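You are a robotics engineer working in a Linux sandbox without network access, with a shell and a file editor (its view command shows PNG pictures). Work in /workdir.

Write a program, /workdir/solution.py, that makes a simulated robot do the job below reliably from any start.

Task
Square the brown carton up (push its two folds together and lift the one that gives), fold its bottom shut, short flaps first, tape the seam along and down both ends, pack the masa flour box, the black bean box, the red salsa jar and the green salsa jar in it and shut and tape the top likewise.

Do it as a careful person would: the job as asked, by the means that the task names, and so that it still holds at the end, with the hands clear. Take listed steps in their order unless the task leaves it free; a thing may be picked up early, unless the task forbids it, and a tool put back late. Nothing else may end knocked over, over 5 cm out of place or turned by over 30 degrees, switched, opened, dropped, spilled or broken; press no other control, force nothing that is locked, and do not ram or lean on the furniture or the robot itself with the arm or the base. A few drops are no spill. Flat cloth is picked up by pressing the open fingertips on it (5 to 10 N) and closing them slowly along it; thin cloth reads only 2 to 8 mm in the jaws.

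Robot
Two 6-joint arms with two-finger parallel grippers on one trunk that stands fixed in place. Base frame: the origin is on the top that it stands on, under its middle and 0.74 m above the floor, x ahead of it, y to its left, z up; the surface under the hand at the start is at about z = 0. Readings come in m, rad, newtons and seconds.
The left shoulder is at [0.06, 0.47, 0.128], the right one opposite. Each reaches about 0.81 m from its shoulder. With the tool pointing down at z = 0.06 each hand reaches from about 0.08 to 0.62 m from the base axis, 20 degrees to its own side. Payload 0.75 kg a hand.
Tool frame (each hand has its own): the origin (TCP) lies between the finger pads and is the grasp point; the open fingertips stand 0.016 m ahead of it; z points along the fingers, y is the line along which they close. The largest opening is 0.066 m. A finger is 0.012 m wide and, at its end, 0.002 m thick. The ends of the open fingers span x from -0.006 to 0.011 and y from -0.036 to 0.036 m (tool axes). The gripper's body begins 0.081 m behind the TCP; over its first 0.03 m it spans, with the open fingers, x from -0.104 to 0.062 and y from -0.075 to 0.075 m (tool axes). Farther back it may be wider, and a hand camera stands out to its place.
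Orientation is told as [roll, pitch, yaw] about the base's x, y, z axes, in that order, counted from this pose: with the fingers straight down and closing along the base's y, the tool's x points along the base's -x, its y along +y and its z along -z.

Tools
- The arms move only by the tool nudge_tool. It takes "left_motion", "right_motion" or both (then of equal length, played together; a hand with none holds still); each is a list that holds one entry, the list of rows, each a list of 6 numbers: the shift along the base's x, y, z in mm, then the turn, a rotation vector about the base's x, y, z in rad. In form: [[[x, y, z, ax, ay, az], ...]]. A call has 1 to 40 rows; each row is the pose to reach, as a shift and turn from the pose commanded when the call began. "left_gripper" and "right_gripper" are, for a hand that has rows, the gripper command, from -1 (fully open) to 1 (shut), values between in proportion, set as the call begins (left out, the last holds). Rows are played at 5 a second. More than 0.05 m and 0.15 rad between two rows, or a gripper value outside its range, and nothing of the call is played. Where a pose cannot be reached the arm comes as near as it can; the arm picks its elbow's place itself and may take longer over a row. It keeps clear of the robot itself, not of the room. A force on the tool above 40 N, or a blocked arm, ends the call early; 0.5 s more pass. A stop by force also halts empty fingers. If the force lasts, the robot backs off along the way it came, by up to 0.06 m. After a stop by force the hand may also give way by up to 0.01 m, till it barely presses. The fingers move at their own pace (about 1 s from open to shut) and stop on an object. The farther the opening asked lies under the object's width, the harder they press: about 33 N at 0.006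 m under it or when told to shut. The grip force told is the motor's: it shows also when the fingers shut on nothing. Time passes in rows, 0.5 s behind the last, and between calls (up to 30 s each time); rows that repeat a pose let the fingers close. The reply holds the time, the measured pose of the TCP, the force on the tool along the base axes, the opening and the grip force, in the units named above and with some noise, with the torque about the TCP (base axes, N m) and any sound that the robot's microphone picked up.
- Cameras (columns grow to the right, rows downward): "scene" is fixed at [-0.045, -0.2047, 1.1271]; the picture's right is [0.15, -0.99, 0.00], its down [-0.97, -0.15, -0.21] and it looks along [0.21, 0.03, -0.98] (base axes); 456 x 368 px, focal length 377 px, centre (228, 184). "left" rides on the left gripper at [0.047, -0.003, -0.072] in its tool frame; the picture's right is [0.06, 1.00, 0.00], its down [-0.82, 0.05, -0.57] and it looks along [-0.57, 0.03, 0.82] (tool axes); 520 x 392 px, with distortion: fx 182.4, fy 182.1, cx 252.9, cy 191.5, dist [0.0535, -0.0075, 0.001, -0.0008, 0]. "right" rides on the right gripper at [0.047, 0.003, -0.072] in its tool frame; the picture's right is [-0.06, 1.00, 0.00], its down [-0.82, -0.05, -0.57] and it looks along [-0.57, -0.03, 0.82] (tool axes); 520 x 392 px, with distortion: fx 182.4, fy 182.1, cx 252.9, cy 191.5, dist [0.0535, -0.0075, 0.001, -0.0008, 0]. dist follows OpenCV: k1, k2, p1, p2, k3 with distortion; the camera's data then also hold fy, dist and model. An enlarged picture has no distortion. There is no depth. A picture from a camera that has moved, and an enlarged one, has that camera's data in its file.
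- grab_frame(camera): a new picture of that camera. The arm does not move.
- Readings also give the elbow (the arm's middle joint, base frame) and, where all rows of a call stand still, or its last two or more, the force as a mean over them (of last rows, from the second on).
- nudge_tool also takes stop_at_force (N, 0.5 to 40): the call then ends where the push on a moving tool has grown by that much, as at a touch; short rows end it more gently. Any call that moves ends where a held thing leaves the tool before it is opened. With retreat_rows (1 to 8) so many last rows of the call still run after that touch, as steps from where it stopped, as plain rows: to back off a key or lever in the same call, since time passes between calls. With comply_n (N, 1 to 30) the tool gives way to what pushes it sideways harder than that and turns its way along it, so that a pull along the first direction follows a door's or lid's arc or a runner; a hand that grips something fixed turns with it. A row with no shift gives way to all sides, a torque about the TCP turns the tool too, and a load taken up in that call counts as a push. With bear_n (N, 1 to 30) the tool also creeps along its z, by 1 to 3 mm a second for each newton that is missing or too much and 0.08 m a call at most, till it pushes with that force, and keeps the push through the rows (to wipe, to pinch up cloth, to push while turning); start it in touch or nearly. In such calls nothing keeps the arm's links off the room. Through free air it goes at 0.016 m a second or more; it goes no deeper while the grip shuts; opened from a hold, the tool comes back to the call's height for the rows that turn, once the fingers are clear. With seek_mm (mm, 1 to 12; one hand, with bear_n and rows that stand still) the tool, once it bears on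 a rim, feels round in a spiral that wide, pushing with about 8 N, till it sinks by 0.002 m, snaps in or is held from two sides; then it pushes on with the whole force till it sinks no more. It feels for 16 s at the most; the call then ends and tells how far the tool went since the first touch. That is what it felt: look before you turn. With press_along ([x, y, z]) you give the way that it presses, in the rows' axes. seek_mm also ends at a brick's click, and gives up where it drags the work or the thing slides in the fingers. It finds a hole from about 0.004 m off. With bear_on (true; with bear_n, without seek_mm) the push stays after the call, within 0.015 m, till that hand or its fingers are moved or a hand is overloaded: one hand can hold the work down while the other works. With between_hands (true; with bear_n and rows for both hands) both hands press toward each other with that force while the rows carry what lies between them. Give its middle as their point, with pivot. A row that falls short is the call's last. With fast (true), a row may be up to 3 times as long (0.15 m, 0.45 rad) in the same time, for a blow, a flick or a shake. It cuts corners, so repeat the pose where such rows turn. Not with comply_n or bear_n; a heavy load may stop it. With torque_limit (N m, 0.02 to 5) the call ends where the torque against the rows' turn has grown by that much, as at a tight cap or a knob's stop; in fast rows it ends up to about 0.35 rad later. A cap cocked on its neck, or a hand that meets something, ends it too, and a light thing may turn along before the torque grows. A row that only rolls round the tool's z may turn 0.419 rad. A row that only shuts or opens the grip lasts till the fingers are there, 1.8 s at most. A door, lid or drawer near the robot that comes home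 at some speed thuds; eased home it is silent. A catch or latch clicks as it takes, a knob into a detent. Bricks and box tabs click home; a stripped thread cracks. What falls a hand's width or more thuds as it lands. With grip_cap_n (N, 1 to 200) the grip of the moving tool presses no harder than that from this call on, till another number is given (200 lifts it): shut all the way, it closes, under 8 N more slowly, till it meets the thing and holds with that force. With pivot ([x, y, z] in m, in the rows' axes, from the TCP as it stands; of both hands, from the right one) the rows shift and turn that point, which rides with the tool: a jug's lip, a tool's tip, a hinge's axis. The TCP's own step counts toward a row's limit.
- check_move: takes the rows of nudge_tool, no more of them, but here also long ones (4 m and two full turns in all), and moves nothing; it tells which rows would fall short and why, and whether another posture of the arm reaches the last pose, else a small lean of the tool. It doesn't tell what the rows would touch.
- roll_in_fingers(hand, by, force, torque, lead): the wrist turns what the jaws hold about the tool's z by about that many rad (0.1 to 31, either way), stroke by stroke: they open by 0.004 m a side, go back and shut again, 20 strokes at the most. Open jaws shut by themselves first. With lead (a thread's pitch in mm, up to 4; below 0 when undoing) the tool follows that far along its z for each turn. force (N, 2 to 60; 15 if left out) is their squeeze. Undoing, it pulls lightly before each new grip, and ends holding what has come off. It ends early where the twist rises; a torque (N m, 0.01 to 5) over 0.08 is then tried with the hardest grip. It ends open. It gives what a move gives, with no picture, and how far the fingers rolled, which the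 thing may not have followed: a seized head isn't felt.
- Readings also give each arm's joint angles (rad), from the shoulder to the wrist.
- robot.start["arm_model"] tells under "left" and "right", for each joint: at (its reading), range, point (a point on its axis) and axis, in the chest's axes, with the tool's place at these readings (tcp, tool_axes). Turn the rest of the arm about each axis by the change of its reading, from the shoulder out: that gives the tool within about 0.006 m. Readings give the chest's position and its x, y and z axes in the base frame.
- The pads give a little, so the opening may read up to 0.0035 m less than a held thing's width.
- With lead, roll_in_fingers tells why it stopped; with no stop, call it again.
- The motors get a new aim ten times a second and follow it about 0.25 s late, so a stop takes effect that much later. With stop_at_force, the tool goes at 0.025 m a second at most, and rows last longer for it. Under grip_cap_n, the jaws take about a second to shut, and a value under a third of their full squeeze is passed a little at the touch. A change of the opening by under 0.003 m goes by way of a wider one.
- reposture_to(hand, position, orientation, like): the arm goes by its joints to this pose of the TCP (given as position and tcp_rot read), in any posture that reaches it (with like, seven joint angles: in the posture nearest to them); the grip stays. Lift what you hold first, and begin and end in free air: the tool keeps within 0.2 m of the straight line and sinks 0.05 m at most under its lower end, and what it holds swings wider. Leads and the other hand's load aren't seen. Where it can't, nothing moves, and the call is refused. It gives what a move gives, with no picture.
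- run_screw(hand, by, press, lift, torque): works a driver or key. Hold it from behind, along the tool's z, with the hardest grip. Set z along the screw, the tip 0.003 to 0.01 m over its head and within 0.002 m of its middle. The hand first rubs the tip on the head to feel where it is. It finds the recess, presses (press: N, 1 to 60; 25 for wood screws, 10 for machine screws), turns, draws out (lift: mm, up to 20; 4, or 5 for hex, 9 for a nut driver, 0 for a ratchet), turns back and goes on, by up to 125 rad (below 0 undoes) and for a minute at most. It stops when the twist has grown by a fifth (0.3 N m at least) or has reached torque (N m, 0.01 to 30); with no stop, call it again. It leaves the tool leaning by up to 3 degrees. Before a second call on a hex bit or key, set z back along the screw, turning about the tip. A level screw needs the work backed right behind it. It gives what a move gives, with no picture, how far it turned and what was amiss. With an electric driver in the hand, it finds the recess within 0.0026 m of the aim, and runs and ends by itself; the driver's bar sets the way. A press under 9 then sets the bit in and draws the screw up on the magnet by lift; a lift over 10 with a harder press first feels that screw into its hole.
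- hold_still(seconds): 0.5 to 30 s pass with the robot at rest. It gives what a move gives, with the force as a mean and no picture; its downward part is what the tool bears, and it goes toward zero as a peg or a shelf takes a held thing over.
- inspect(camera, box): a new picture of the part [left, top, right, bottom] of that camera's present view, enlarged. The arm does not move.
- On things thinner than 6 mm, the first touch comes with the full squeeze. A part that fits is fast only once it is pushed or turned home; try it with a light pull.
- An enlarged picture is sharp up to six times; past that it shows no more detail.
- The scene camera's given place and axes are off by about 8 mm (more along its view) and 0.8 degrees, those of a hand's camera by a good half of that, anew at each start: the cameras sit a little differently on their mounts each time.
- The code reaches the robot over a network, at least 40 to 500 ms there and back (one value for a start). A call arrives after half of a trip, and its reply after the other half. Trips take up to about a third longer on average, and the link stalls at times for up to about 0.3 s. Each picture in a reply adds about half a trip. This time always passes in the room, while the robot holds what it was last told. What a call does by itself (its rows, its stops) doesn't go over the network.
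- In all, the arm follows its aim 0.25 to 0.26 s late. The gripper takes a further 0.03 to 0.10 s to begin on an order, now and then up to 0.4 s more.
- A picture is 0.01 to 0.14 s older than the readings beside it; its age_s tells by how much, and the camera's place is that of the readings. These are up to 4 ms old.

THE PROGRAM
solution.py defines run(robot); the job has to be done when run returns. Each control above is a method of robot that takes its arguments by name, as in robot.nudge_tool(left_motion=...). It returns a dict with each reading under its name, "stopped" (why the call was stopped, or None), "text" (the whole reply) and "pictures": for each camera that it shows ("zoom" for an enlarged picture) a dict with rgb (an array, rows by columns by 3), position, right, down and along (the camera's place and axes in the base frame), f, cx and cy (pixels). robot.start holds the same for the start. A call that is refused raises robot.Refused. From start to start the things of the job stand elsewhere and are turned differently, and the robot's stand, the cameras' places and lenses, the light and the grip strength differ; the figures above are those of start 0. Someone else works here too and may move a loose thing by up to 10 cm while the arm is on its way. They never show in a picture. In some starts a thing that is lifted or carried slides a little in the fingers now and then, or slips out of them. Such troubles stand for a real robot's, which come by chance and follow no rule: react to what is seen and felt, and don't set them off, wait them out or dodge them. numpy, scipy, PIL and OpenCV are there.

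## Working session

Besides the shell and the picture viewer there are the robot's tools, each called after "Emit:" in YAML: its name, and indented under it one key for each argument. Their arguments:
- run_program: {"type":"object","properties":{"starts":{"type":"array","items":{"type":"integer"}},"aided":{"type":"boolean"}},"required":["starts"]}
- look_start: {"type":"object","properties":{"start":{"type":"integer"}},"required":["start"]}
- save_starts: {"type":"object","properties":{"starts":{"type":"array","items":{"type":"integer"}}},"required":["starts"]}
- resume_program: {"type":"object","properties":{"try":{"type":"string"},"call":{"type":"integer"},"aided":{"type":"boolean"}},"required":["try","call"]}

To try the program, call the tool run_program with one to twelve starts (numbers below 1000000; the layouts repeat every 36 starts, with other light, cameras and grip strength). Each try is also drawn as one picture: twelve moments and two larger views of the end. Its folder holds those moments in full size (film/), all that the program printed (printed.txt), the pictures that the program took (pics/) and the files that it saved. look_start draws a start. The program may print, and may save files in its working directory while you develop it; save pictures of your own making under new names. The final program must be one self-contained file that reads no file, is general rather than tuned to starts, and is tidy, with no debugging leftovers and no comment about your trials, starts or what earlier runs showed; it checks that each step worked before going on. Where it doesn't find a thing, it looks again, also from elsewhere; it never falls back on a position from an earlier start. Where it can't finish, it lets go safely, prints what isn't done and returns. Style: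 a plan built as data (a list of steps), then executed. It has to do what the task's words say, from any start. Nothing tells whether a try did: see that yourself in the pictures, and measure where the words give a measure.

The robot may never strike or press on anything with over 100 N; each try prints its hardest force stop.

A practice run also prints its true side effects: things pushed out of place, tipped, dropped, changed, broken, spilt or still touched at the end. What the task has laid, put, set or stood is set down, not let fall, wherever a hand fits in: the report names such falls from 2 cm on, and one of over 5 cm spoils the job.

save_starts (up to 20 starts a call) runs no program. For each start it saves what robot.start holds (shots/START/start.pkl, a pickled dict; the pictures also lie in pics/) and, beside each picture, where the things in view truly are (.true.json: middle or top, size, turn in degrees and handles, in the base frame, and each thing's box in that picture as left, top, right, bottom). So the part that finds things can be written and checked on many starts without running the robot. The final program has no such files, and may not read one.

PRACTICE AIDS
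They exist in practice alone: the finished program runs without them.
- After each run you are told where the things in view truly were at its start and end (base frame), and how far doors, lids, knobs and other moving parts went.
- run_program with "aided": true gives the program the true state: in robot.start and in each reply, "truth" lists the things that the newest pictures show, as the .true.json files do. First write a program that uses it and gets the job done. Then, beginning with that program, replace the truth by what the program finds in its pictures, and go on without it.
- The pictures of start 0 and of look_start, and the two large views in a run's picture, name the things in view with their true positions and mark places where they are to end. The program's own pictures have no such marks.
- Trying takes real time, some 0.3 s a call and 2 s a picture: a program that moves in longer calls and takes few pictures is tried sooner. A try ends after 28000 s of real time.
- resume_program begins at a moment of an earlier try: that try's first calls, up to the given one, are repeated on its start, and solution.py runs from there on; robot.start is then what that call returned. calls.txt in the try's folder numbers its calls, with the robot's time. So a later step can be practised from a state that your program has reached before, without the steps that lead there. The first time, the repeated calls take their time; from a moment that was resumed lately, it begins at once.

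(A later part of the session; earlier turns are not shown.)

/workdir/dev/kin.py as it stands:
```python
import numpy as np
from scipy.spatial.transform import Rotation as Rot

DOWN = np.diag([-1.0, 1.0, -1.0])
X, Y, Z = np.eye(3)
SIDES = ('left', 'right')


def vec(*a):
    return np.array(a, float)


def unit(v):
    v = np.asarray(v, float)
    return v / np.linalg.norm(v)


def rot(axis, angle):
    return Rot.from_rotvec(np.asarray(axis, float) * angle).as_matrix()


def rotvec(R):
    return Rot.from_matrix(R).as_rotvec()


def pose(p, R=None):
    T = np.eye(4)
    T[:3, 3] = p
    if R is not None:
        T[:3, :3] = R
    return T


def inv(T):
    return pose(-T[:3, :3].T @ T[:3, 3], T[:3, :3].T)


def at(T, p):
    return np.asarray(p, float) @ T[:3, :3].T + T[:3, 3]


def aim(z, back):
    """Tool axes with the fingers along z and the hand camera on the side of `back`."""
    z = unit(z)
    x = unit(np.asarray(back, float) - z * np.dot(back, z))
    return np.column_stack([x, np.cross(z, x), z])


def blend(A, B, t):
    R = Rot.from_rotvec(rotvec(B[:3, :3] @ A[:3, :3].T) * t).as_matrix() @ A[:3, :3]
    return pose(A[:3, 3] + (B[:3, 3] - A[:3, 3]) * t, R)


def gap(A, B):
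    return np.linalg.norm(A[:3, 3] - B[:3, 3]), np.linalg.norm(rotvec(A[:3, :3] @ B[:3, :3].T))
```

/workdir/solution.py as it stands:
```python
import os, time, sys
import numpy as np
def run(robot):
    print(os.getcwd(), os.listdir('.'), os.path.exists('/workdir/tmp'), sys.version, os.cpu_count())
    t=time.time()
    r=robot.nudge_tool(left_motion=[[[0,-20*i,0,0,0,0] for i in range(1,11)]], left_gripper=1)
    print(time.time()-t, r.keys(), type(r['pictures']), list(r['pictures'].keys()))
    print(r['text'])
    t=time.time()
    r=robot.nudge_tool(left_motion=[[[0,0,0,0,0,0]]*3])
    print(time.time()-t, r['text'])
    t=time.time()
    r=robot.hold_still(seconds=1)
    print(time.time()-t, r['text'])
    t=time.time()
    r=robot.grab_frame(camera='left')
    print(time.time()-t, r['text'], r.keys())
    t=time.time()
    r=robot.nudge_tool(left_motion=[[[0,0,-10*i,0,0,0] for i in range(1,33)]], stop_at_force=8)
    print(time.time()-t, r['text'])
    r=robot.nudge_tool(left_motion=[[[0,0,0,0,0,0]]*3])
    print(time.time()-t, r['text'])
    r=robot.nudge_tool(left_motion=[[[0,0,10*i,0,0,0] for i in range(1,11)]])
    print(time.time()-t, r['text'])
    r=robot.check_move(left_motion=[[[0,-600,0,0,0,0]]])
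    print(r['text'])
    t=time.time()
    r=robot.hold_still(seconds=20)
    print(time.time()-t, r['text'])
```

```bash
cd /workdir/dev; cat >> kin.py <<'E'


SHOULDER = {'left': vec(0.06, 0.47, 0.128), 'right': vec(0.06, -0.47, 0.128)}
SIGN = {'left': vec(-1, 1, 1, -1, 1, -1), 'right': vec(1, 1, 1, 1, 1, 1)}
UPPER, FORE, HAND = vec(0.0596, 0, 0.3), 0.3, 0.1998
LOW = vec(-3.054, -1.815, 0.035, -3.054, -1.832, -3.054)
HIGH = vec(3.054, 1.221, 3.106, 3.054, 2.199, 3.054)


def rz(a):
    c, s = np.cos(a), np.sin(a)
    return np.array([[c, -s, 0], [s, c, 0], [0, 0, 1.0]])


def ry(a):
    c, s = np.cos(a), np.sin(a)
    return np.array([[c, 0, s], [0, 1.0, 0], [-s, 0, c]])


def rx(a):
    c, s = np.cos(a), np.sin(a)
    return np.array([[1.0, 0, 0], [0, c, -s], [0, s, c]])


def chain(side, q):
    """Tool pose, joint points and joint axes; q is counted as for the right arm."""
    R0 = rz(q[0])
    R1 = R0 @ ry(q[1])
    R2 = R1 @ ry(q[2])
    R3 = R2 @ rz(q[3])
    R4 = R3 @ ry(q[4])
    s = SHOULDER[side]
    e = s + R1 @ UPPER
    w = e + R2[:, 2] * FORE
    T = pose(w + R4[:, 2] * HAND, R4 @ rz(q[5]))
    return T, np.array([s, s, e, w, w, w]), np.array([Z, R0[:, 1], R0[:, 1], R2[:, 2], R3[:, 1], R4[:, 2]])


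def fk(side, q):
    return chain(side, q)[0]


def jacobian(side, q):
    T, points, axes = chain(side, q)
    return np.vstack([np.cross(axes, T[:3, 3] - points).T, axes.T])


def wrap(a):
    return (a + np.pi) % (2 * np.pi) - np.pi


def ik(side, T, near=None):
    """Joint angles for a tool pose, in the posture nearest to `near`; None if out of reach."""
    w = T[:3, 3] - T[:3, 2] * HAND - SHOULDER[side]
    upper, lead = np.linalg.norm(UPPER), np.arctan2(UPPER[0], UPPER[2])
    r, d = np.hypot(w[0], w[1]), np.linalg.norm(w)
    c = (d * d - upper ** 2 - FORE ** 2) / (2 * upper * FORE)
    if abs(c) > 1:
        return None
    bend = np.arccos(c)
    q0 = np.arctan2(w[1], w[0])
    q1 = np.arctan2(r, w[2]) - np.arctan2(FORE * np.sin(bend), upper + FORE * c) - lead
    q2 = bend + lead
    M = (rz(q0) @ ry(q1 + q2)).T @ T[:3, :3]
    q3, q4, q5 = np.arctan2(M[1, 2], M[0, 2]), np.arccos(np.clip(M[2, 2], -1, 1)), np.arctan2(M[2, 1], -M[2, 0])
    both = [vec(q0, q1, q2, q3, q4, q5), vec(q0, q1, q2, wrap(q3 + np.pi), -q4, wrap(q5 + np.pi))]
    if near is None:
        return min(both, key=lambda q: abs(q[3]))
    for q in both:
        q[[3, 5]] = near[[3, 5]] + wrap(q[[3, 5]] - near[[3, 5]])
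    return min(both, key=lambda q: np.abs(q - near).sum())


def margin(q):
    return -1.0 if q is None else min((q - LOW).min(), (HIGH - q).min())
E
cat > base.py <<'E'
import pickle, os, time
np.set_printoptions(precision=4, suppress=True, linewidth=160)

class Bot:
    """Development wrapper: keeps the commanded pose."""
    def __init__(self, robot, state=None):
        self.robot = robot
        self.r = robot.start
        self.n = 0
        self.log = []
        self.truth = {}
        if state:
            self.__dict__.update(state)
        else:
            self.cmd = {s: pose(self.meas(s)[:3, 3] + vec(0.004, 0, 0.007), DOWN) for s in SIDES}
        self.note(robot.start)

    def save(self, name):
        pickle.dump({k: v for k, v in self.__dict__.items() if k not in ('robot',)}, open(name + '.pkl', 'wb'))
        print('## saved', name, 'call', self.n)

    def note(self, r):
        for t in r.get('truth') or []:
            self.truth[t['name'].replace('brown carton ', '')] = t

    def call(self, name, **kw):
        self.n += 1
        r = getattr(self.robot, name)(**kw)
        if 'left_position' in r:
            self.r = {k: v for k, v in r.items() if k != 'pictures'}
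        self.note(r)
        return r

    def q(self, s):
        return np.delete(self.r[s + '_joint angles'], 2) * SIGN[s]

    def meas(self, s):
        return pose(self.r[s + '_position'], Rot.from_euler('xyz', self.r[s + '_tcp_rot']).as_matrix() @ DOWN)

    def play(self, paths, grip=None, **kw):
        n = max(len(p) for p in paths.values())
        paths = {s: list(p) + [p[-1]] * (n - len(p)) for s, p in paths.items()}
        for i in range(0, n, 40):
            args = dict(kw)
            for s, p in paths.items():
                C = self.cmd[s]
                args[s + '_motion'] = [[[round(float(v), 5) for v in np.r_[(T[:3, 3] - C[:3, 3]) * 1000, rotvec(T[:3, :3] @ C[:3, :3].T)]] for T in p[i:i + 40]]]
                if grip and s in grip:
                    args[s + '_gripper'] = float(grip[s])
            r = self.call('nudge_tool', **args)
            odd = [l for l in r['text'].split('\n') if not l.startswith(('left_', 'right_', 'chest', 'clock')) and 'joints allow' not in l]
            if odd:
                print('   !!', self.n, r['stopped'], odd)
            for s, p in paths.items():
                self.cmd[s] = p[i:i + 40][-1]
            if r['stopped'] or any('out of reach' in l for l in odd):
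                for s in paths:
                    self.cmd[s] = pose(self.meas(s)[:3, 3] + vec(0, 0, 0.005), self.meas(s)[:3, :3])
                return False
        return True

    def line(self, s, targets, v=0.15, w=0.6, start=None):
        out, A = [], self.cmd[s] if start is None else start
        for B in targets:
            d, a = gap(A, B)
            n = max(1, int(np.ceil(max(d / v, a / w) * 5)))
            out += [blend(A, B, (i + 1) / n) for i in range(n)]
            A = B
        return out

    def joint_path(self, s, B, qb=None, w=0.5):
        qa = ik(s, self.cmd[s], self.q(s))
        qb = ik(s, B, qa) if qb is None else qb
        assert margin(qb) > 0, (s, B, qb)
        n = 1
        while True:
            P = [fk(s, qa + (qb - qa) * i / n) for i in range(n + 1)]
            G = np.array([gap(P[i], P[i + 1]) for i in range(n)]).max(0)
            if G[0] < 0.04 and G[1] < 0.14 and np.abs(qb - qa).max() / n < 0.2:
                return P[1:]
            n += 1

    def go(self, s, *targets, v=0.15, w=0.6, grip=None, **kw):
        return self.play({s: self.line(s, targets, v, w)}, None if grip is None else {s: grip}, **kw)

    def fix(self, s, T, n=1):
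        for _ in range(n):
            M = self.meas(s); C = self.cmd[s]
            self.go(s, pose(C[:3, 3] + T[:3, 3] - M[:3, 3], T[:3, :3] @ M[:3, :3].T @ C[:3, :3]))

    def grip(self, s, g, **kw):
        return self.play({s: [self.cmd[s]] * 5}, {s: g}, **kw)

    def show(self, s, tag=''):
        M, C = self.meas(s), self.cmd[s]
        print(f'[{self.n}] {tag} {s} p', M[:3, 3], 'err', np.round((M[:3, 3] - C[:3, 3]) * 1000, 1), np.round(np.degrees(rotvec(M[:3, :3] @ C[:3, :3].T)), 1), 'F', self.r[s + '_wrist_force'], 'gap', self.r[s + '_finger_gap'], self.r[s + '_grasp_force'])

    def pic(self, cam):
        return self.call('grab_frame', camera=cam)['pictures'][cam]

    def zoom(self, p, size=0.4):
        c = self.scene
        d = np.asarray(p) - c['position']; z = d @ c['along']
        u, v = c['cx'] + c['f'] * (d @ c['right']) / z, c['cy'] + c['f'] * (d @ c['down']) / z
        h = c['f'] * size / 2 / z
        box = [int(max(0, u - h * 1.24)), int(max(0, v - h)), int(min(456, u + h * 1.24)), int(min(368, v + h))]
        return self.call('inspect', camera='scene', box=box)['pictures']['zoom']

    def carton(self):
        print('   ', {k.replace(' flap', '').replace('bottom', 'B').replace('top', 'T'): round(t['now']) for k, t in sorted(self.truth.items()) if 'now' in t}, self.truth.get('inside'))
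        

def begin(robot, ck=None):
    if ck:
        return Bot(robot, pickle.load(open('/workdir/runs/' + ck + '.pkl', 'rb')))
    b = Bot(robot)
    b.scene = {k: v for k, v in robot.start['pictures']['scene'].items() if k != 'rgb'}
    return b
E
cat > e_cal.py <<'E'
def run(robot):
    b = begin(robot)
    rng = np.random.default_rng(1)
    data = []
    k = 0
    while k < 14:
        P = {}
        for s in SIDES:
            sg = 1 if s == 'left' else -1
            while True:
                p = vec(rng.uniform(0.15, 0.4), sg * rng.uniform(0.1, 0.35), rng.uniform(0.15, 0.3))
                z = unit(vec(rng.uniform(-0.3, 0.9), -sg * rng.uniform(0, 1.2), -1))
                out = unit((p - SHOULDER[s]) * vec(1, 1, 0))
                T = pose(p, aim(z, rz(rng.uniform(-1, 1)) @ -out))
                q = ik(s, T)
                if margin(q) > 0.15 and q[4] > 0.4: break
            P[s] = b.joint_path(s, T)
        b.play(P)
        b.call('hold_still', seconds=0.5)
        row = dict(r=b.r, cmd=dict(b.cmd), pics={c: b.pic(c) for c in ('left', 'right', 'scene')})
        data.append(row)
        for s in SIDES:
            b.show(s)
            print('     dq', b.q(s) - ik(s, b.cmd[s], b.q(s)), 'tau', jacobian(s, b.q(s)).T @ np.r_[b.r[s + '_mean force'], b.r[s + '_wrist_torque']], 'fk', (fk(s, b.q(s)) - b.meas(s))[:3, 3])
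        k += 1
    pickle.dump((data, b.truth), open('cal.pkl', 'wb'))
E
cat > ../mk.sh <<'E'
#!/bin/bash
cd /workdir/dev; cat kin.py base.py "$@" > ../solution.py; python3 -m py_compile ../solution.py
E
chmod +x ../mk.sh; ../mk.sh e_cal.py
```

```text
(no output)
```

Emit:
run_program:
  starts: [0]
  aided: true

```text
start 0: the program ran to its end; ended at 91 s after 70 calls; force stops 0; side effects: none; picture: runs/005_start0/film.png
truly, at the start (base frame, m): masa flour box middle [0.235, 0.176, 0.038], turned 149.0 degrees; brown carton inside top [0.012, -0.191, 0.079], turned -89.0 degrees; black bean box middle [0.312, -0.132, 0.033], turned 86.0 degrees; red salsa jar middle [0.41, 0.084, 0.036], turned 130.0 degrees; green salsa jar middle [0.223, -0.033, 0.036], turned 179.0 degrees; red tape gun middle [0.328, -0.435, 0.029], turned -87.0 degrees; brown carton back top flap middle [0.147, -0.339, 0.011], turned to 0.0 degrees (shut 90.0, open 0.0); brown carton back wall middle [0.058, -0.34, 0.011], turned to 178.0 degrees (shut 90.0, open 0.0); brown carton front top flap middle [0.145, -0.189, 0.002], turned to 0.0 degrees (shut 90.0, open 0.0); brown carton left top flap middle [0.141, -0.159, 0.008], turned to 0.0 degrees (shut 90.0, open 0.0); brown carton back bottom flap middle [-0.031, -0.341, 0.011], turned to 0.0 degrees (shut 90.0, open 0.0); carton leaflet middle [0.603, -0.216, 0.133], turned -76.0 degrees; brown carton left wall middle [0.056, -0.16, 0.008], turned to 2.0 degrees (shut 90.0, open 0.0)
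truly, at the end (base frame, m): brown carton middle [0.056, -0.19, 0.002], turned -89.0 degrees; masa flour box middle [0.235, 0.176, 0.038], turned 149.0 degrees; brown carton inside top [0.012, -0.191, 0.079], turned -89.0 degrees; black bean box middle [0.312, -0.132, 0.033], turned 86.0 degrees; red salsa jar middle [0.41, 0.084, 0.036], turned 130.0 degrees; green salsa jar middle [0.223, -0.033, 0.036], turned 179.0 degrees; brown carton back top flap middle [0.147, -0.339, 0.011], turned to 0.0 degrees (shut 90.0, open 0.0); red tape gun middle [0.328, -0.435, 0.029], turned -87.0 degrees; brown carton front top flap middle [0.145, -0.189, 0.002], turned to 0.0 degrees (shut 90.0, open 0.0); brown carton left top flap middle [0.141, -0.159, 0.008], turned to 0.0 degrees (shut 90.0, open 0.0); carton leaflet middle [0.603, -0.216, 0.133], turned -76.0 degrees; brown carton back wall middle [0.058, -0.34, 0.011], turned to 178.0 degrees (shut 90.0, open 0.0); brown carton left wall middle [0.056, -0.16, 0.008], turned to 2.0 degrees (shut 90.0, open 0.0); brown carton back bottom flap middle [-0.031, -0.341, 0.011], turned to 0.0 degrees (shut 90.0, open 0.0); brown carton front bottom flap middle [-0.032, -0.191, 0.002], turned to 0.0 degrees (shut 90.0, open 0.0); brown carton left bottom flap middle [-0.029, -0.161, 0.008], turned to 0.0 degrees (shut 90.0, open 0.0)
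truly, parts that move: brown carton back top flap turns from 90 (shut) to 0 (open) degrees: 0 at the start, 0 to 0 on the way, 0 at the end; brown carton back wall turns from 90 (shut) to 0 (open) degrees: 178 at the start, 178 to 178 on the way, 178 at the end; brown carton front top flap turns from 90 (shut) to 0 (open) degrees: 0 at the start, 0 to 0 on the way, 0 at the end; brown carton left top flap turns from 90 (shut) to 0 (open) degrees: 0 at the start, 0 to 0 on the way, 0 at the end; brown carton back bottom flap turns from 90 (shut) to 0 (open) degrees: 0 at the start, 0 to 0 on the way, 0 at the end; brown carton left wall turns from 90 (shut) to 0 (open) degrees: 2 at the start, 2 to 2 on the way, 2 at the end; brown carton left bottom flap turns from 90 (shut) to 0 (open) degrees: 0 at the start, 0 to 0 on the way, 0 at the end; brown carton front bottom flap turns from 90 (shut) to 0 (open) degrees: 0 at the start, 0 to 0 on the way, 0 at the end
  left p [0.393  0.1629 0.1784] err [ -6.    2.1 -10.1] [ 1.   0.7 -0.8] F [-6.6, 5.3, -2.8] gap 0.0658 0.0
     dq [-0.0061 -0.0022  0.0357  0.0062 -0.0089  0.0113] tau [-0.8741  0.6549  2.7093  0.2638  1.7687  0.0827] fk [-0.      0.0001  0.0001]
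[50]  right p [ 0.3211 -0.134   0.1988] err [-3.4 -1.8 -7.6] [-0.8  0.8 -0.4] F [0.0, 0.5, 3.2] gap 0.0659 0.0
     dq [ 0.0049  0.0004  0.0179 -0.0107 -0.006   0.0155] tau [-0.3397 -1.1777 -1.306   0.2682 -0.3509  0.1345] fk [ 0.0005 -0.0004  0.0002]
[55]  left p [0.2919 0.3082 0.2521] err [-4.7 -1.7 -6.9] [ 0.7  0.9 -0.4] F [4.7, -3.1, 4.1] gap 0.0658 0.1
     dq [-0.0175 -0.0005  0.017   0.0102 -0.0023 -0.0102] tau [ 0.0917 -0.117  -1.9284 -0.4547 -1.048  -0.0807] fk [0.0001 0.0001 0.0003]
[55]  right p [ 0.1753 -0.151   0.1829] err [-2.1 -0.2 -9.7] [-1.2  0.1 -0.1] F [3.0, 6.2, 2.1] gap 0.0659 0.0
     dq [ 0.0115  0.0148  0.0135 -0.013  -0.0092  0.0136] tau [-0.3412 -0.241  -2.3344 -0.1567 -1.4658 -0.0943] fk [ 0.0003 -0.      0.0002]
[60]  left p [0.3853 0.2935 0.2587] err [ -7.6  -0.2 -10. ] [ 1.   0.9 -0.7] F [-4.6, 1.7, -1.9] gap 0.0658 0.1
     dq [-0.0096 -0.0099  0.0305  0.0114  0.0006  0.0046] tau [-0.4036  0.2476  1.7577  0.3036  1.0767  0.1166] fk [0.0001 0.0004 0.0001]
[60]  right p [ 0.3161 -0.2248  0.1556] err [-6.3  0.3 -6. ] [-0.7  0.5  0.5] F [0.1, 0.0, 2.7] gap 0.0659 0.0
     dq [ 0.0145 -0.0007  0.018  -0.0045 -0.0038  0.007 ] tau [ 0.1297 -0.9626 -0.9455  0.0229 -0.1032 -0.0646] fk [0.0002 0.     0.0001]
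[65]  left p [0.2725 0.2973 0.1889] err [-4.   1.  -5.4] [0.7 0.5 0. ] F [2.7, -1.9, 2.1] gap 0.0658 0.0
     dq [-0.0133 -0.0029  0.0137  0.0194  0.0018 -0.0221] tau [ 0.0977 -0.416  -1.8745 -0.1174 -0.822  -0.0416] fk [ 0.0002 -0.0001 -0.0004]
[65]  right p [ 0.3858 -0.206   0.1817] err [ -5.4  -5.6 -12.6] [-1.4  1.  -0.5] F [-4.2, -5.6, -1.7] gap 0.0659 0.0
     dq [ 0.0051  0.003   0.0326 -0.0103  0.004   0.0183] tau [-0.9325  0.5787  2.7316  0.2403  1.5444  0.005 ] fk [-0.0002 -0.     -0.0006]
[70]  left p [0.1935 0.2023 0.1765] err [-3.5  4.2 -8.3] [1.8 0.1 0. ] F [1.3, 4.8, -1.5] gap 0.0658 0.0
     dq [-0.0145  0.007   0.0157  0.0006  0.0142 -0.0054] tau [ 0.8844  0.3953  1.9412 -0.1137  1.0158  0.0695] fk [-0.0001 -0.0001 -0.0001]
[70]  right p [ 0.3023 -0.273   0.2184] err [-4.   0.4 -9.8] [-0.9  0.7 -0.1] F [5.0, 2.2, 1.6] gap 0.0659 0.1
     dq [ 0.015   0.0029  0.0262 -0.0132 -0.0134  0.0134] tau [-0.0691 -0.0624 -1.8214  0.3235 -1.181   0.0714] fk [-0.0002 -0.0003 -0.0005]
```

```bash
cd /workdir; cat > mont.py <<'E'
#!/usr/bin/env python3
"""mont.py run pattern cols width [first:last:step] -> tmp/m.png"""
import sys, glob, cv2, numpy as np, os
run = sorted(glob.glob(f'/workdir/runs/{sys.argv[1]}*'))[-1] if sys.argv[1]!='last' else sorted(glob.glob('/workdir/runs/*'))[-1]
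fs=[]
for pat in sys.argv[2].split(','):
    fs += glob.glob(f'{run}/pics/*{pat}*.png') if not pat.startswith('/') else glob.glob(f'{run}{pat}')
fs=sorted(set(fs), key=lambda f:(int(''.join(c for c in os.path.basename(f).split('_')[0] if c.isdigit()) or 0),f))
cols, w = int(sys.argv[3]), int(sys.argv[4])
if len(sys.argv) > 5:
    a=sys.argv[5]
    if ':' in a: fs = fs[slice(*[int(x) if x else None for x in a.split(':')])]
    elif '-' in a:
        lo,hi=map(int,a.split('-')); fs=[f for f in fs if lo<=int(os.path.basename(f).split('_')[0])<=hi]
    else: fs=[f for f in fs if int(os.path.basename(f).split('_')[0]) in map(int,a.split(','))]
h = int(w * 0.78)
ims = []
for f in fs:
    im = cv2.resize(cv2.imread(f), (w, h), interpolation=cv2.INTER_AREA)
    cv2.putText(im, os.path.basename(f)[:-4], (3, 14), 0, 0.5, (0, 0, 255), 1)
    ims.append(im)
while len(ims) % cols: ims.append(np.zeros((h, w, 3), np.uint8))
cv2.imwrite('/workdir/tmp/m.png', np.vstack([np.hstack(ims[i:i + cols]) for i in range(0, len(ims), cols)]))
print(run, len(fs))
E
chmod +x mont.py; ./mont.py 005 '' 3 456 3:12; ls runs/005_start0/pics | head; ls -la --time-style=full-iso runs/005_start0/
```

```text
/workdir/runs/005_start0 9
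000_left.json
000_left.png
000_right.json
000_right.png
000_scene.json
000_scene.png
003_left.json
003_left.png
004_right.json
004_right.png
total 25092
drwxr-xr-x 4 agent agent     4096 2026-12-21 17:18:57.324478748 +0000 .
drwxr-xr-x 6 agent agent     4096 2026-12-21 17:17:27.036482803 +0000 ..
-rw-r--r-- 1 agent agent 24261897 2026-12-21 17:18:48.928479125 +0000 cal.pkl
-rw-r--r-- 1 agent agent     1455 1970-01-01 00:00:00.000000000 +0000 calls.txt
drwxr-xr-x 2 agent agent     4096 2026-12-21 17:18:57.316478749 +0000 film
-rw-r--r-- 1 agent agent  1385165 1970-01-01 00:00:00.000000000 +0000 film.png
drwxr-xr-x 2 agent agent     4096 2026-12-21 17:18:48.879211744 +0000 pics
-rw-r--r-- 1 agent agent     7015 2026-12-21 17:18:48.884479127 +0000 printed.txt
-rw-r--r-- 1 agent agent     9866 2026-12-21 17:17:27.043803841 +0000 solution.py
```

View /workdir/tmp/m.png

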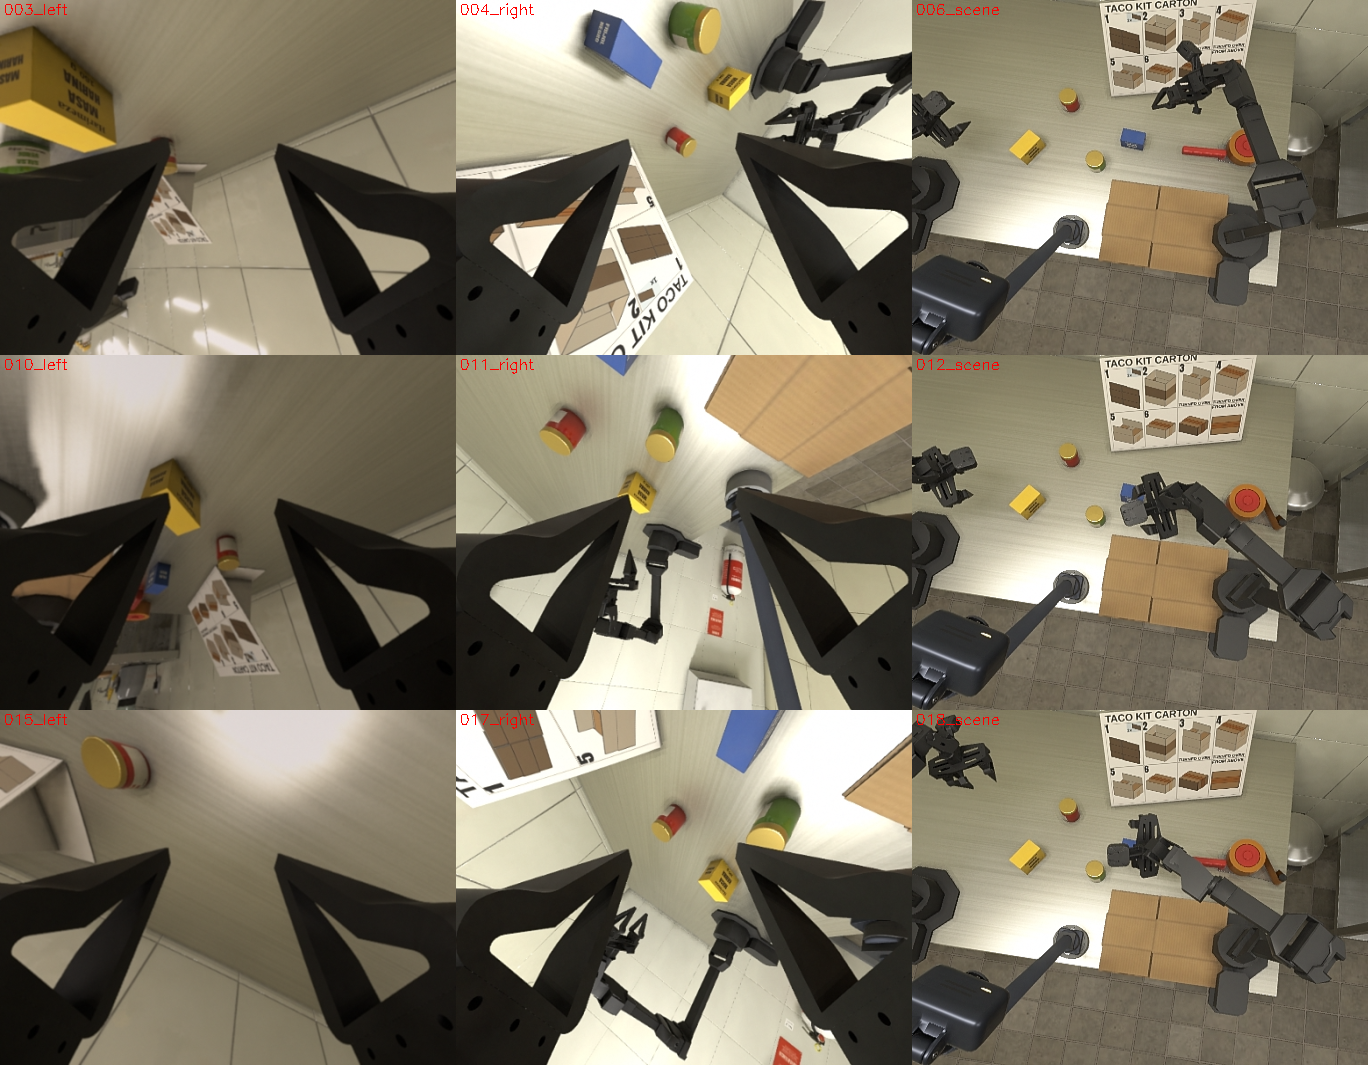

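```bash
cd /workdir/dev; cat > cam.py <<'E'
import cv2

class Camera:
    """A picture with its lens and its place (columns of T: right, down, along)."""

    def __init__(self, pic, T=None):
        self.rgb = pic.get('rgb')
        self.K = np.array([[pic['f'], 0, pic['cx']], [0, pic.get('fy', pic['f']), pic['cy']], [0, 0, 1]])
        self.dist = np.array(pic.get('dist', np.zeros(5)), float)
        R = Rot.from_matrix(np.column_stack([pic['right'], pic['down'], pic['along']])).as_matrix()
        self.told = pose(pic['position'], R)
        self.T = self.told if T is None else T

    def project(self, points, T=None):
        p = at(inv(self.T if T is None else T), points)
        x, y = np.moveaxis(p[..., :2] / np.maximum(p[..., 2:], 1e-3), -1, 0)
        k1, k2, p1, p2, _ = self.dist
        r = np.minimum(x * x + y * y, 4.0)
        s = 1 + k1 * r + k2 * r * r
        u = x * s + 2 * p1 * x * y + p2 * (r + 2 * x * x)
        v = y * s + p1 * (r + 2 * y * y) + 2 * p2 * x * y
        return np.stack([self.K[0, 0] * u + self.K[0, 2], self.K[1, 1] * v + self.K[1, 2]], -1) - 0.5

    def local_rays(self, px):
        px = np.asarray(px, float) + 0.5
        n = cv2.undistortPointsIter(px.reshape(-1, 1, 2), self.K, self.dist, None, None, (3, 30, 1e-6)).reshape(px.shape)
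        d = np.concatenate([n, np.ones(px.shape[:-1] + (1,))], -1)
        return d / np.linalg.norm(d, axis=-1, keepdims=True)

    def rays(self, px):
        return self.local_rays(px) @ self.T[:3, :3].T

    def on_plane(self, px, z=0.0):
        d = self.rays(px)
        return self.T[:3, 3] + d * (z - self.T[2, 3]) / d[..., 2:]
E
cat > /workdir/tmp/ov.py <<'E'
import pickle,sys
exec(open('/workdir/dev/kin.py').read()); exec(open('/workdir/dev/cam.py').read())
data,truth=pickle.load(open('/workdir/runs/005_start0/cal.pkl','rb'))
def wire(t):
    c=np.array(t['centre']); s=np.array(t['size'])/2
    if 'jar' in t['name']:
        a=np.linspace(0,6.283,20); return [c+np.c_[np.cos(a)*s[0],np.sin(a)*s[0],a*0+z] for z in (-s[2],s[2])]
    R=rz(np.radians(t['yaw'])); return [c+(np.array([[1,1,z],[1,-1,z],[-1,-1,z],[-1,1,z],[1,1,z]])*s)@R.T for z in (-1,1)]
ims=[]
for k in [0,1,2,3,4,5]:
  for c in ['left','right'] if k<5 else ['scene']:
    cam=Camera(data[k]['pics'][c]); im=cam.rgb.copy()
    for n,t in truth.items():
        if 'box' in n or 'jar' in n:
            for w in wire(t): cv2.polylines(im,[np.int32(cam.project(w)*16)],False,(255,0,255),1,cv2.LINE_AA,4)
    ims.append(cv2.resize(im,(520,392))[:260])
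cv2.imwrite('/workdir/tmp/m.png',np.vstack([np.hstack(ims[i:i+3]) for i in (0,3,8)])[...,::-1])
E
python3 /workdir/tmp/ov.py; python3 -c "import cv2; print(cv2.__version__, hasattr(cv2,'SIFT_create')); import scipy; print(scipy.__version__)"; python3 -c "import mujoco" ; python3 -c "import matplotlib"; python3 -c "import numba"; which gcc
```

```text
4.12.0 True
1.16.1Traceback (most recent call last):
  File "<string>", line 1, in <module>
    import matplotlib
ModuleNotFoundError: No module named 'matplotlib'
Traceback (most recent call last):
  File "<string>", line 1, in <module>
    import numba
ModuleNotFoundError: No module named 'numba'
which: no gcc in (/usr/local/sbin:/usr/local/bin:/usr/sbin:/usr/bin:/sbin:/bin)
```

View /workdir/tmp/m.png

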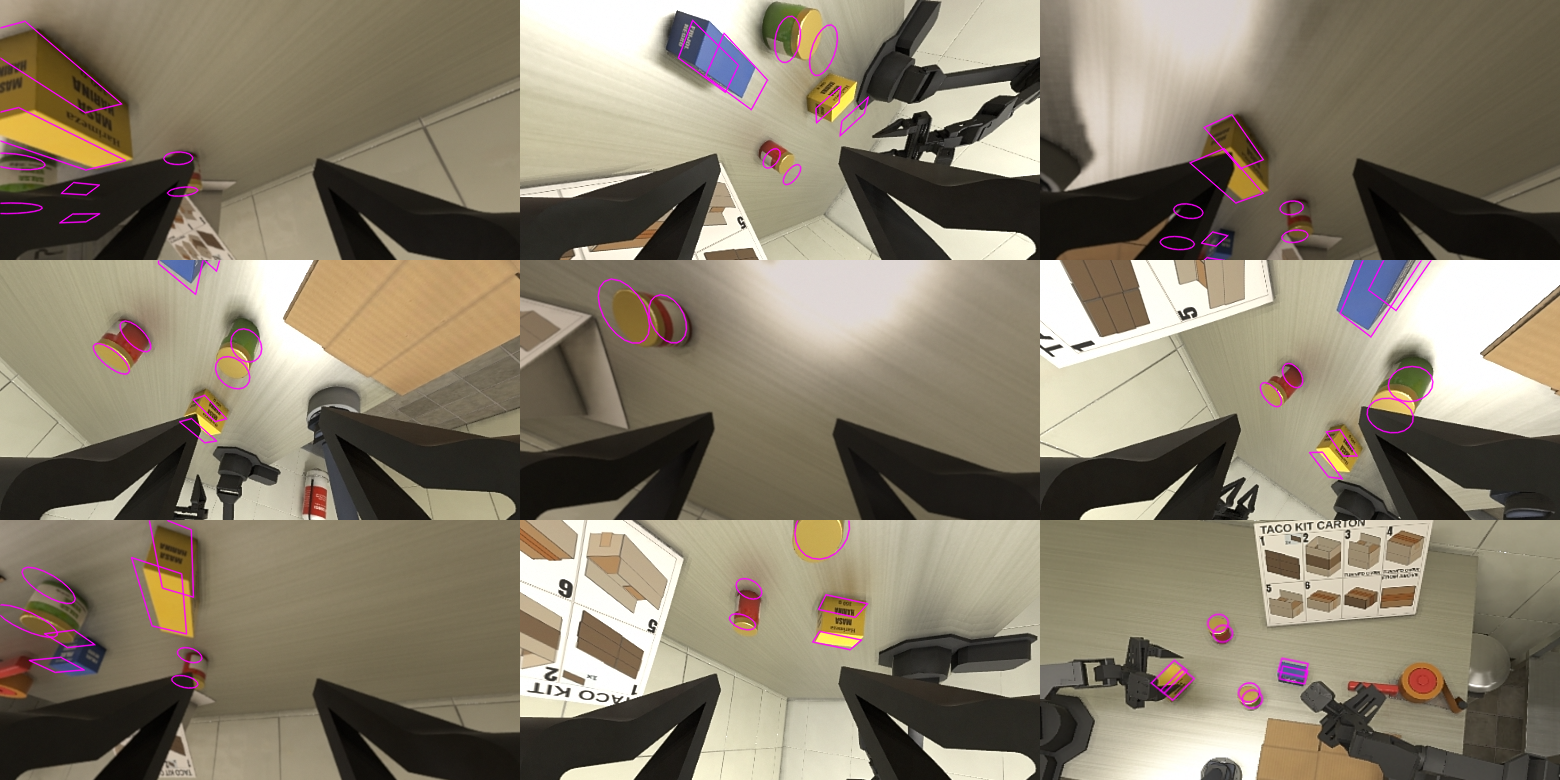

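```bash
cd /workdir/dev; python3 -c "import mujoco; print(mujoco.__version__)"; cat > e_cal2.py <<'E'
CAM_IN_TOOL = vec(-0.57, 0, 0.82)
def run(robot):
    b = begin(robot)
    rng = np.random.default_rng(2)
    data = []
    for box in ([188,0,345,100], [90,80,250,200], [175,170,335,300]):
        data.append(dict(side='scene', pic=b.call('inspect', camera='scene', box=box)['pictures']['zoom']))
    for s in ('right', 'left'):
        home = b.cmd[s]
        for k in range(26):
            while True:
                p = vec(rng.uniform(0.12, 0.36), rng.uniform(-0.38, 0.02) if s == 'right' else rng.uniform(-0.1, 0.25), rng.uniform(0.14, 0.33))
                look = unit(vec(0.5, -0.2, 0.05) + rng.normal(0, 0.05, 3) - p)
                R = aim(look, rz(rng.uniform(-0.7, 0.7)) @ vec(-1, 0, -0.5) if rng.random() < 0.7 else rng.normal(size=3)) @ ry(0.607 + rng.uniform(0, 0.5))
                T = pose(p, R)
                q = ik(s, T)
                if margin(q) > 0.1 and abs(q[4]) > 0.3 and abs(q[3]) < 1.7 and R[2, 2] < 0.2 and abs(q[5]) < 2.2:
                    path = b.joint_path(s, T, q)
                    pts = np.array([at(P, [[0,0,0],[-0.1,0,-0.1],[0.07,0,-0.1]]) for P in path])
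                    if pts[..., 2].min() > 0.11 and pts[..., 0].max() < 0.46: break
            b.play({s: path})
            b.call('hold_still', seconds=0.5)
            data.append(dict(side=s, r=b.r, q=b.q(s), cmd=b.cmd[s], pic=b.pic(s)))
            data[-1]['pic'] = dict(data[-1]['pic'])
        b.play({s: b.joint_path(s, home, ik(s, home))})
    pickle.dump((data, b.truth), open('cal.pkl', 'wb'))
E
../mk.sh e_cal2.py
```

```text
3.10.0
```

Emit:
run_program:
  starts: [0]

```text
start 0: the simulator could not run this start; take another
```

```bash
cd /workdir; ls runs; ls runs/006*/ runs/006*/pics | head -30; ls runs/006*/pics | tail -3; tail -5 runs/006*/printed.txt; tail -3 runs/006*/calls.txt; free -m
```

```text
002_start1
003_start0
004_start0
005_start0
006_start0
runs/006_start0/:
pics
printed.txt
solution.py

runs/006_start0/pics:
000_left.json
000_left.png
000_right.json
000_right.png
000_scene.json
000_scene.png
001_zoom.json
001_zoom.png
002_zoom.json
002_zoom.png
003_zoom.json
003_zoom.png
007_right.json
007_right.png
010_right.json
010_right.png
015_right.json
015_right.png
018_right.json
018_right.png
022_right.json
022_right.png
026_right.json
026_right.png
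096_right.png
100_right.json
100_right.png
               total        used        free      shared  buff/cache   available
Mem:            3987         271        3753          13         167        3716
Swap:              0           0           0tail: cannot open 'runs/006*/calls.txt' for reading: No such file or directory
```

```bash
cd /workdir; cat >> dev/base.py <<'E'

import signal
def watchdog(wall=900, cpu=200):
    def bark(*a):
        raise SystemExit('watchdog')
    signal.signal(signal.SIGALRM, bark); signal.alarm(wall)
    signal.signal(signal.SIGPROF, bark); signal.setitimer(signal.ITIMER_PROF, cpu)
watchdog()
E
sed -i 's/        while True:\n            P = /XX/' dev/base.py
python3 - <<'E'
s=open('/workdir/dev/base.py').read()
s=s.replace("""        n = 1
        while True:
            P =""","""        for n in range(1, 200):
            P =""").replace("""                return P[1:]
            n += 1
""","""                break
        return P[1:]
""")
open('/workdir/dev/base.py','w').write(s)
E
cat > tmp/ba1.py <<'E'
import pickle,sys,glob,json,time
exec(open('/workdir/dev/kin.py').read()); exec(open('/workdir/dev/cam.py').read())
from scipy.optimize import least_squares
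np.set_printoptions(precision=4,suppress=True,linewidth=170)
D='/workdir/runs/006_start0/pics/'
def load(f):
    p=json.load(open(f[:-3]+'json')); p['rgb']=cv2.imread(f)[...,::-1].copy(); return Camera(p)
cams=[load(f) for f in sorted(glob.glob(D+'*_right.png'))[1:]]
ref=load(D+'001_zoom.png')
sift=cv2.SIFT_create(contrastThreshold=0.02)
# leaflet plane guess
def rect(cam,T,scale=1500,size=(720,560)):
    u,v=np.meshgrid(np.arange(size[0]),np.arange(size[1]))
    P=at(T,np.stack([(u-size[0]/2)/scale,(v-size[1]/2)/scale,u*0],-1))
    px=cam.project(P).astype(np.float32)
    return cv2.remap(cam.rgb,px[...,0],px[...,1],cv2.INTER_CUBIC),px
yaw=np.radians(-76); r=vec(np.cos(yaw),np.sin(yaw),0); back=np.cross(Z,r)
tilt=np.radians(float(sys.argv[1])); up=Z*np.cos(tilt)+back*np.sin(tilt)
TL=pose(vec(0.603,-0.216,0.133),np.column_stack([r,-up,np.cross(r,-up)]))
ims=[rect(c,TL)[0] for c in [ref]+cams[:11]]
cv2.imwrite('/workdir/tmp/m.png',cv2.resize(np.vstack([np.hstack(ims[i:i+4]) for i in (0,4,8)])[...,::-1],None,fx=0.45,fy=0.45,interpolation=cv2.INTER_AREA))
E
timeout 100 python3 tmp/ba1.py 30
```

```text
(no output)
```

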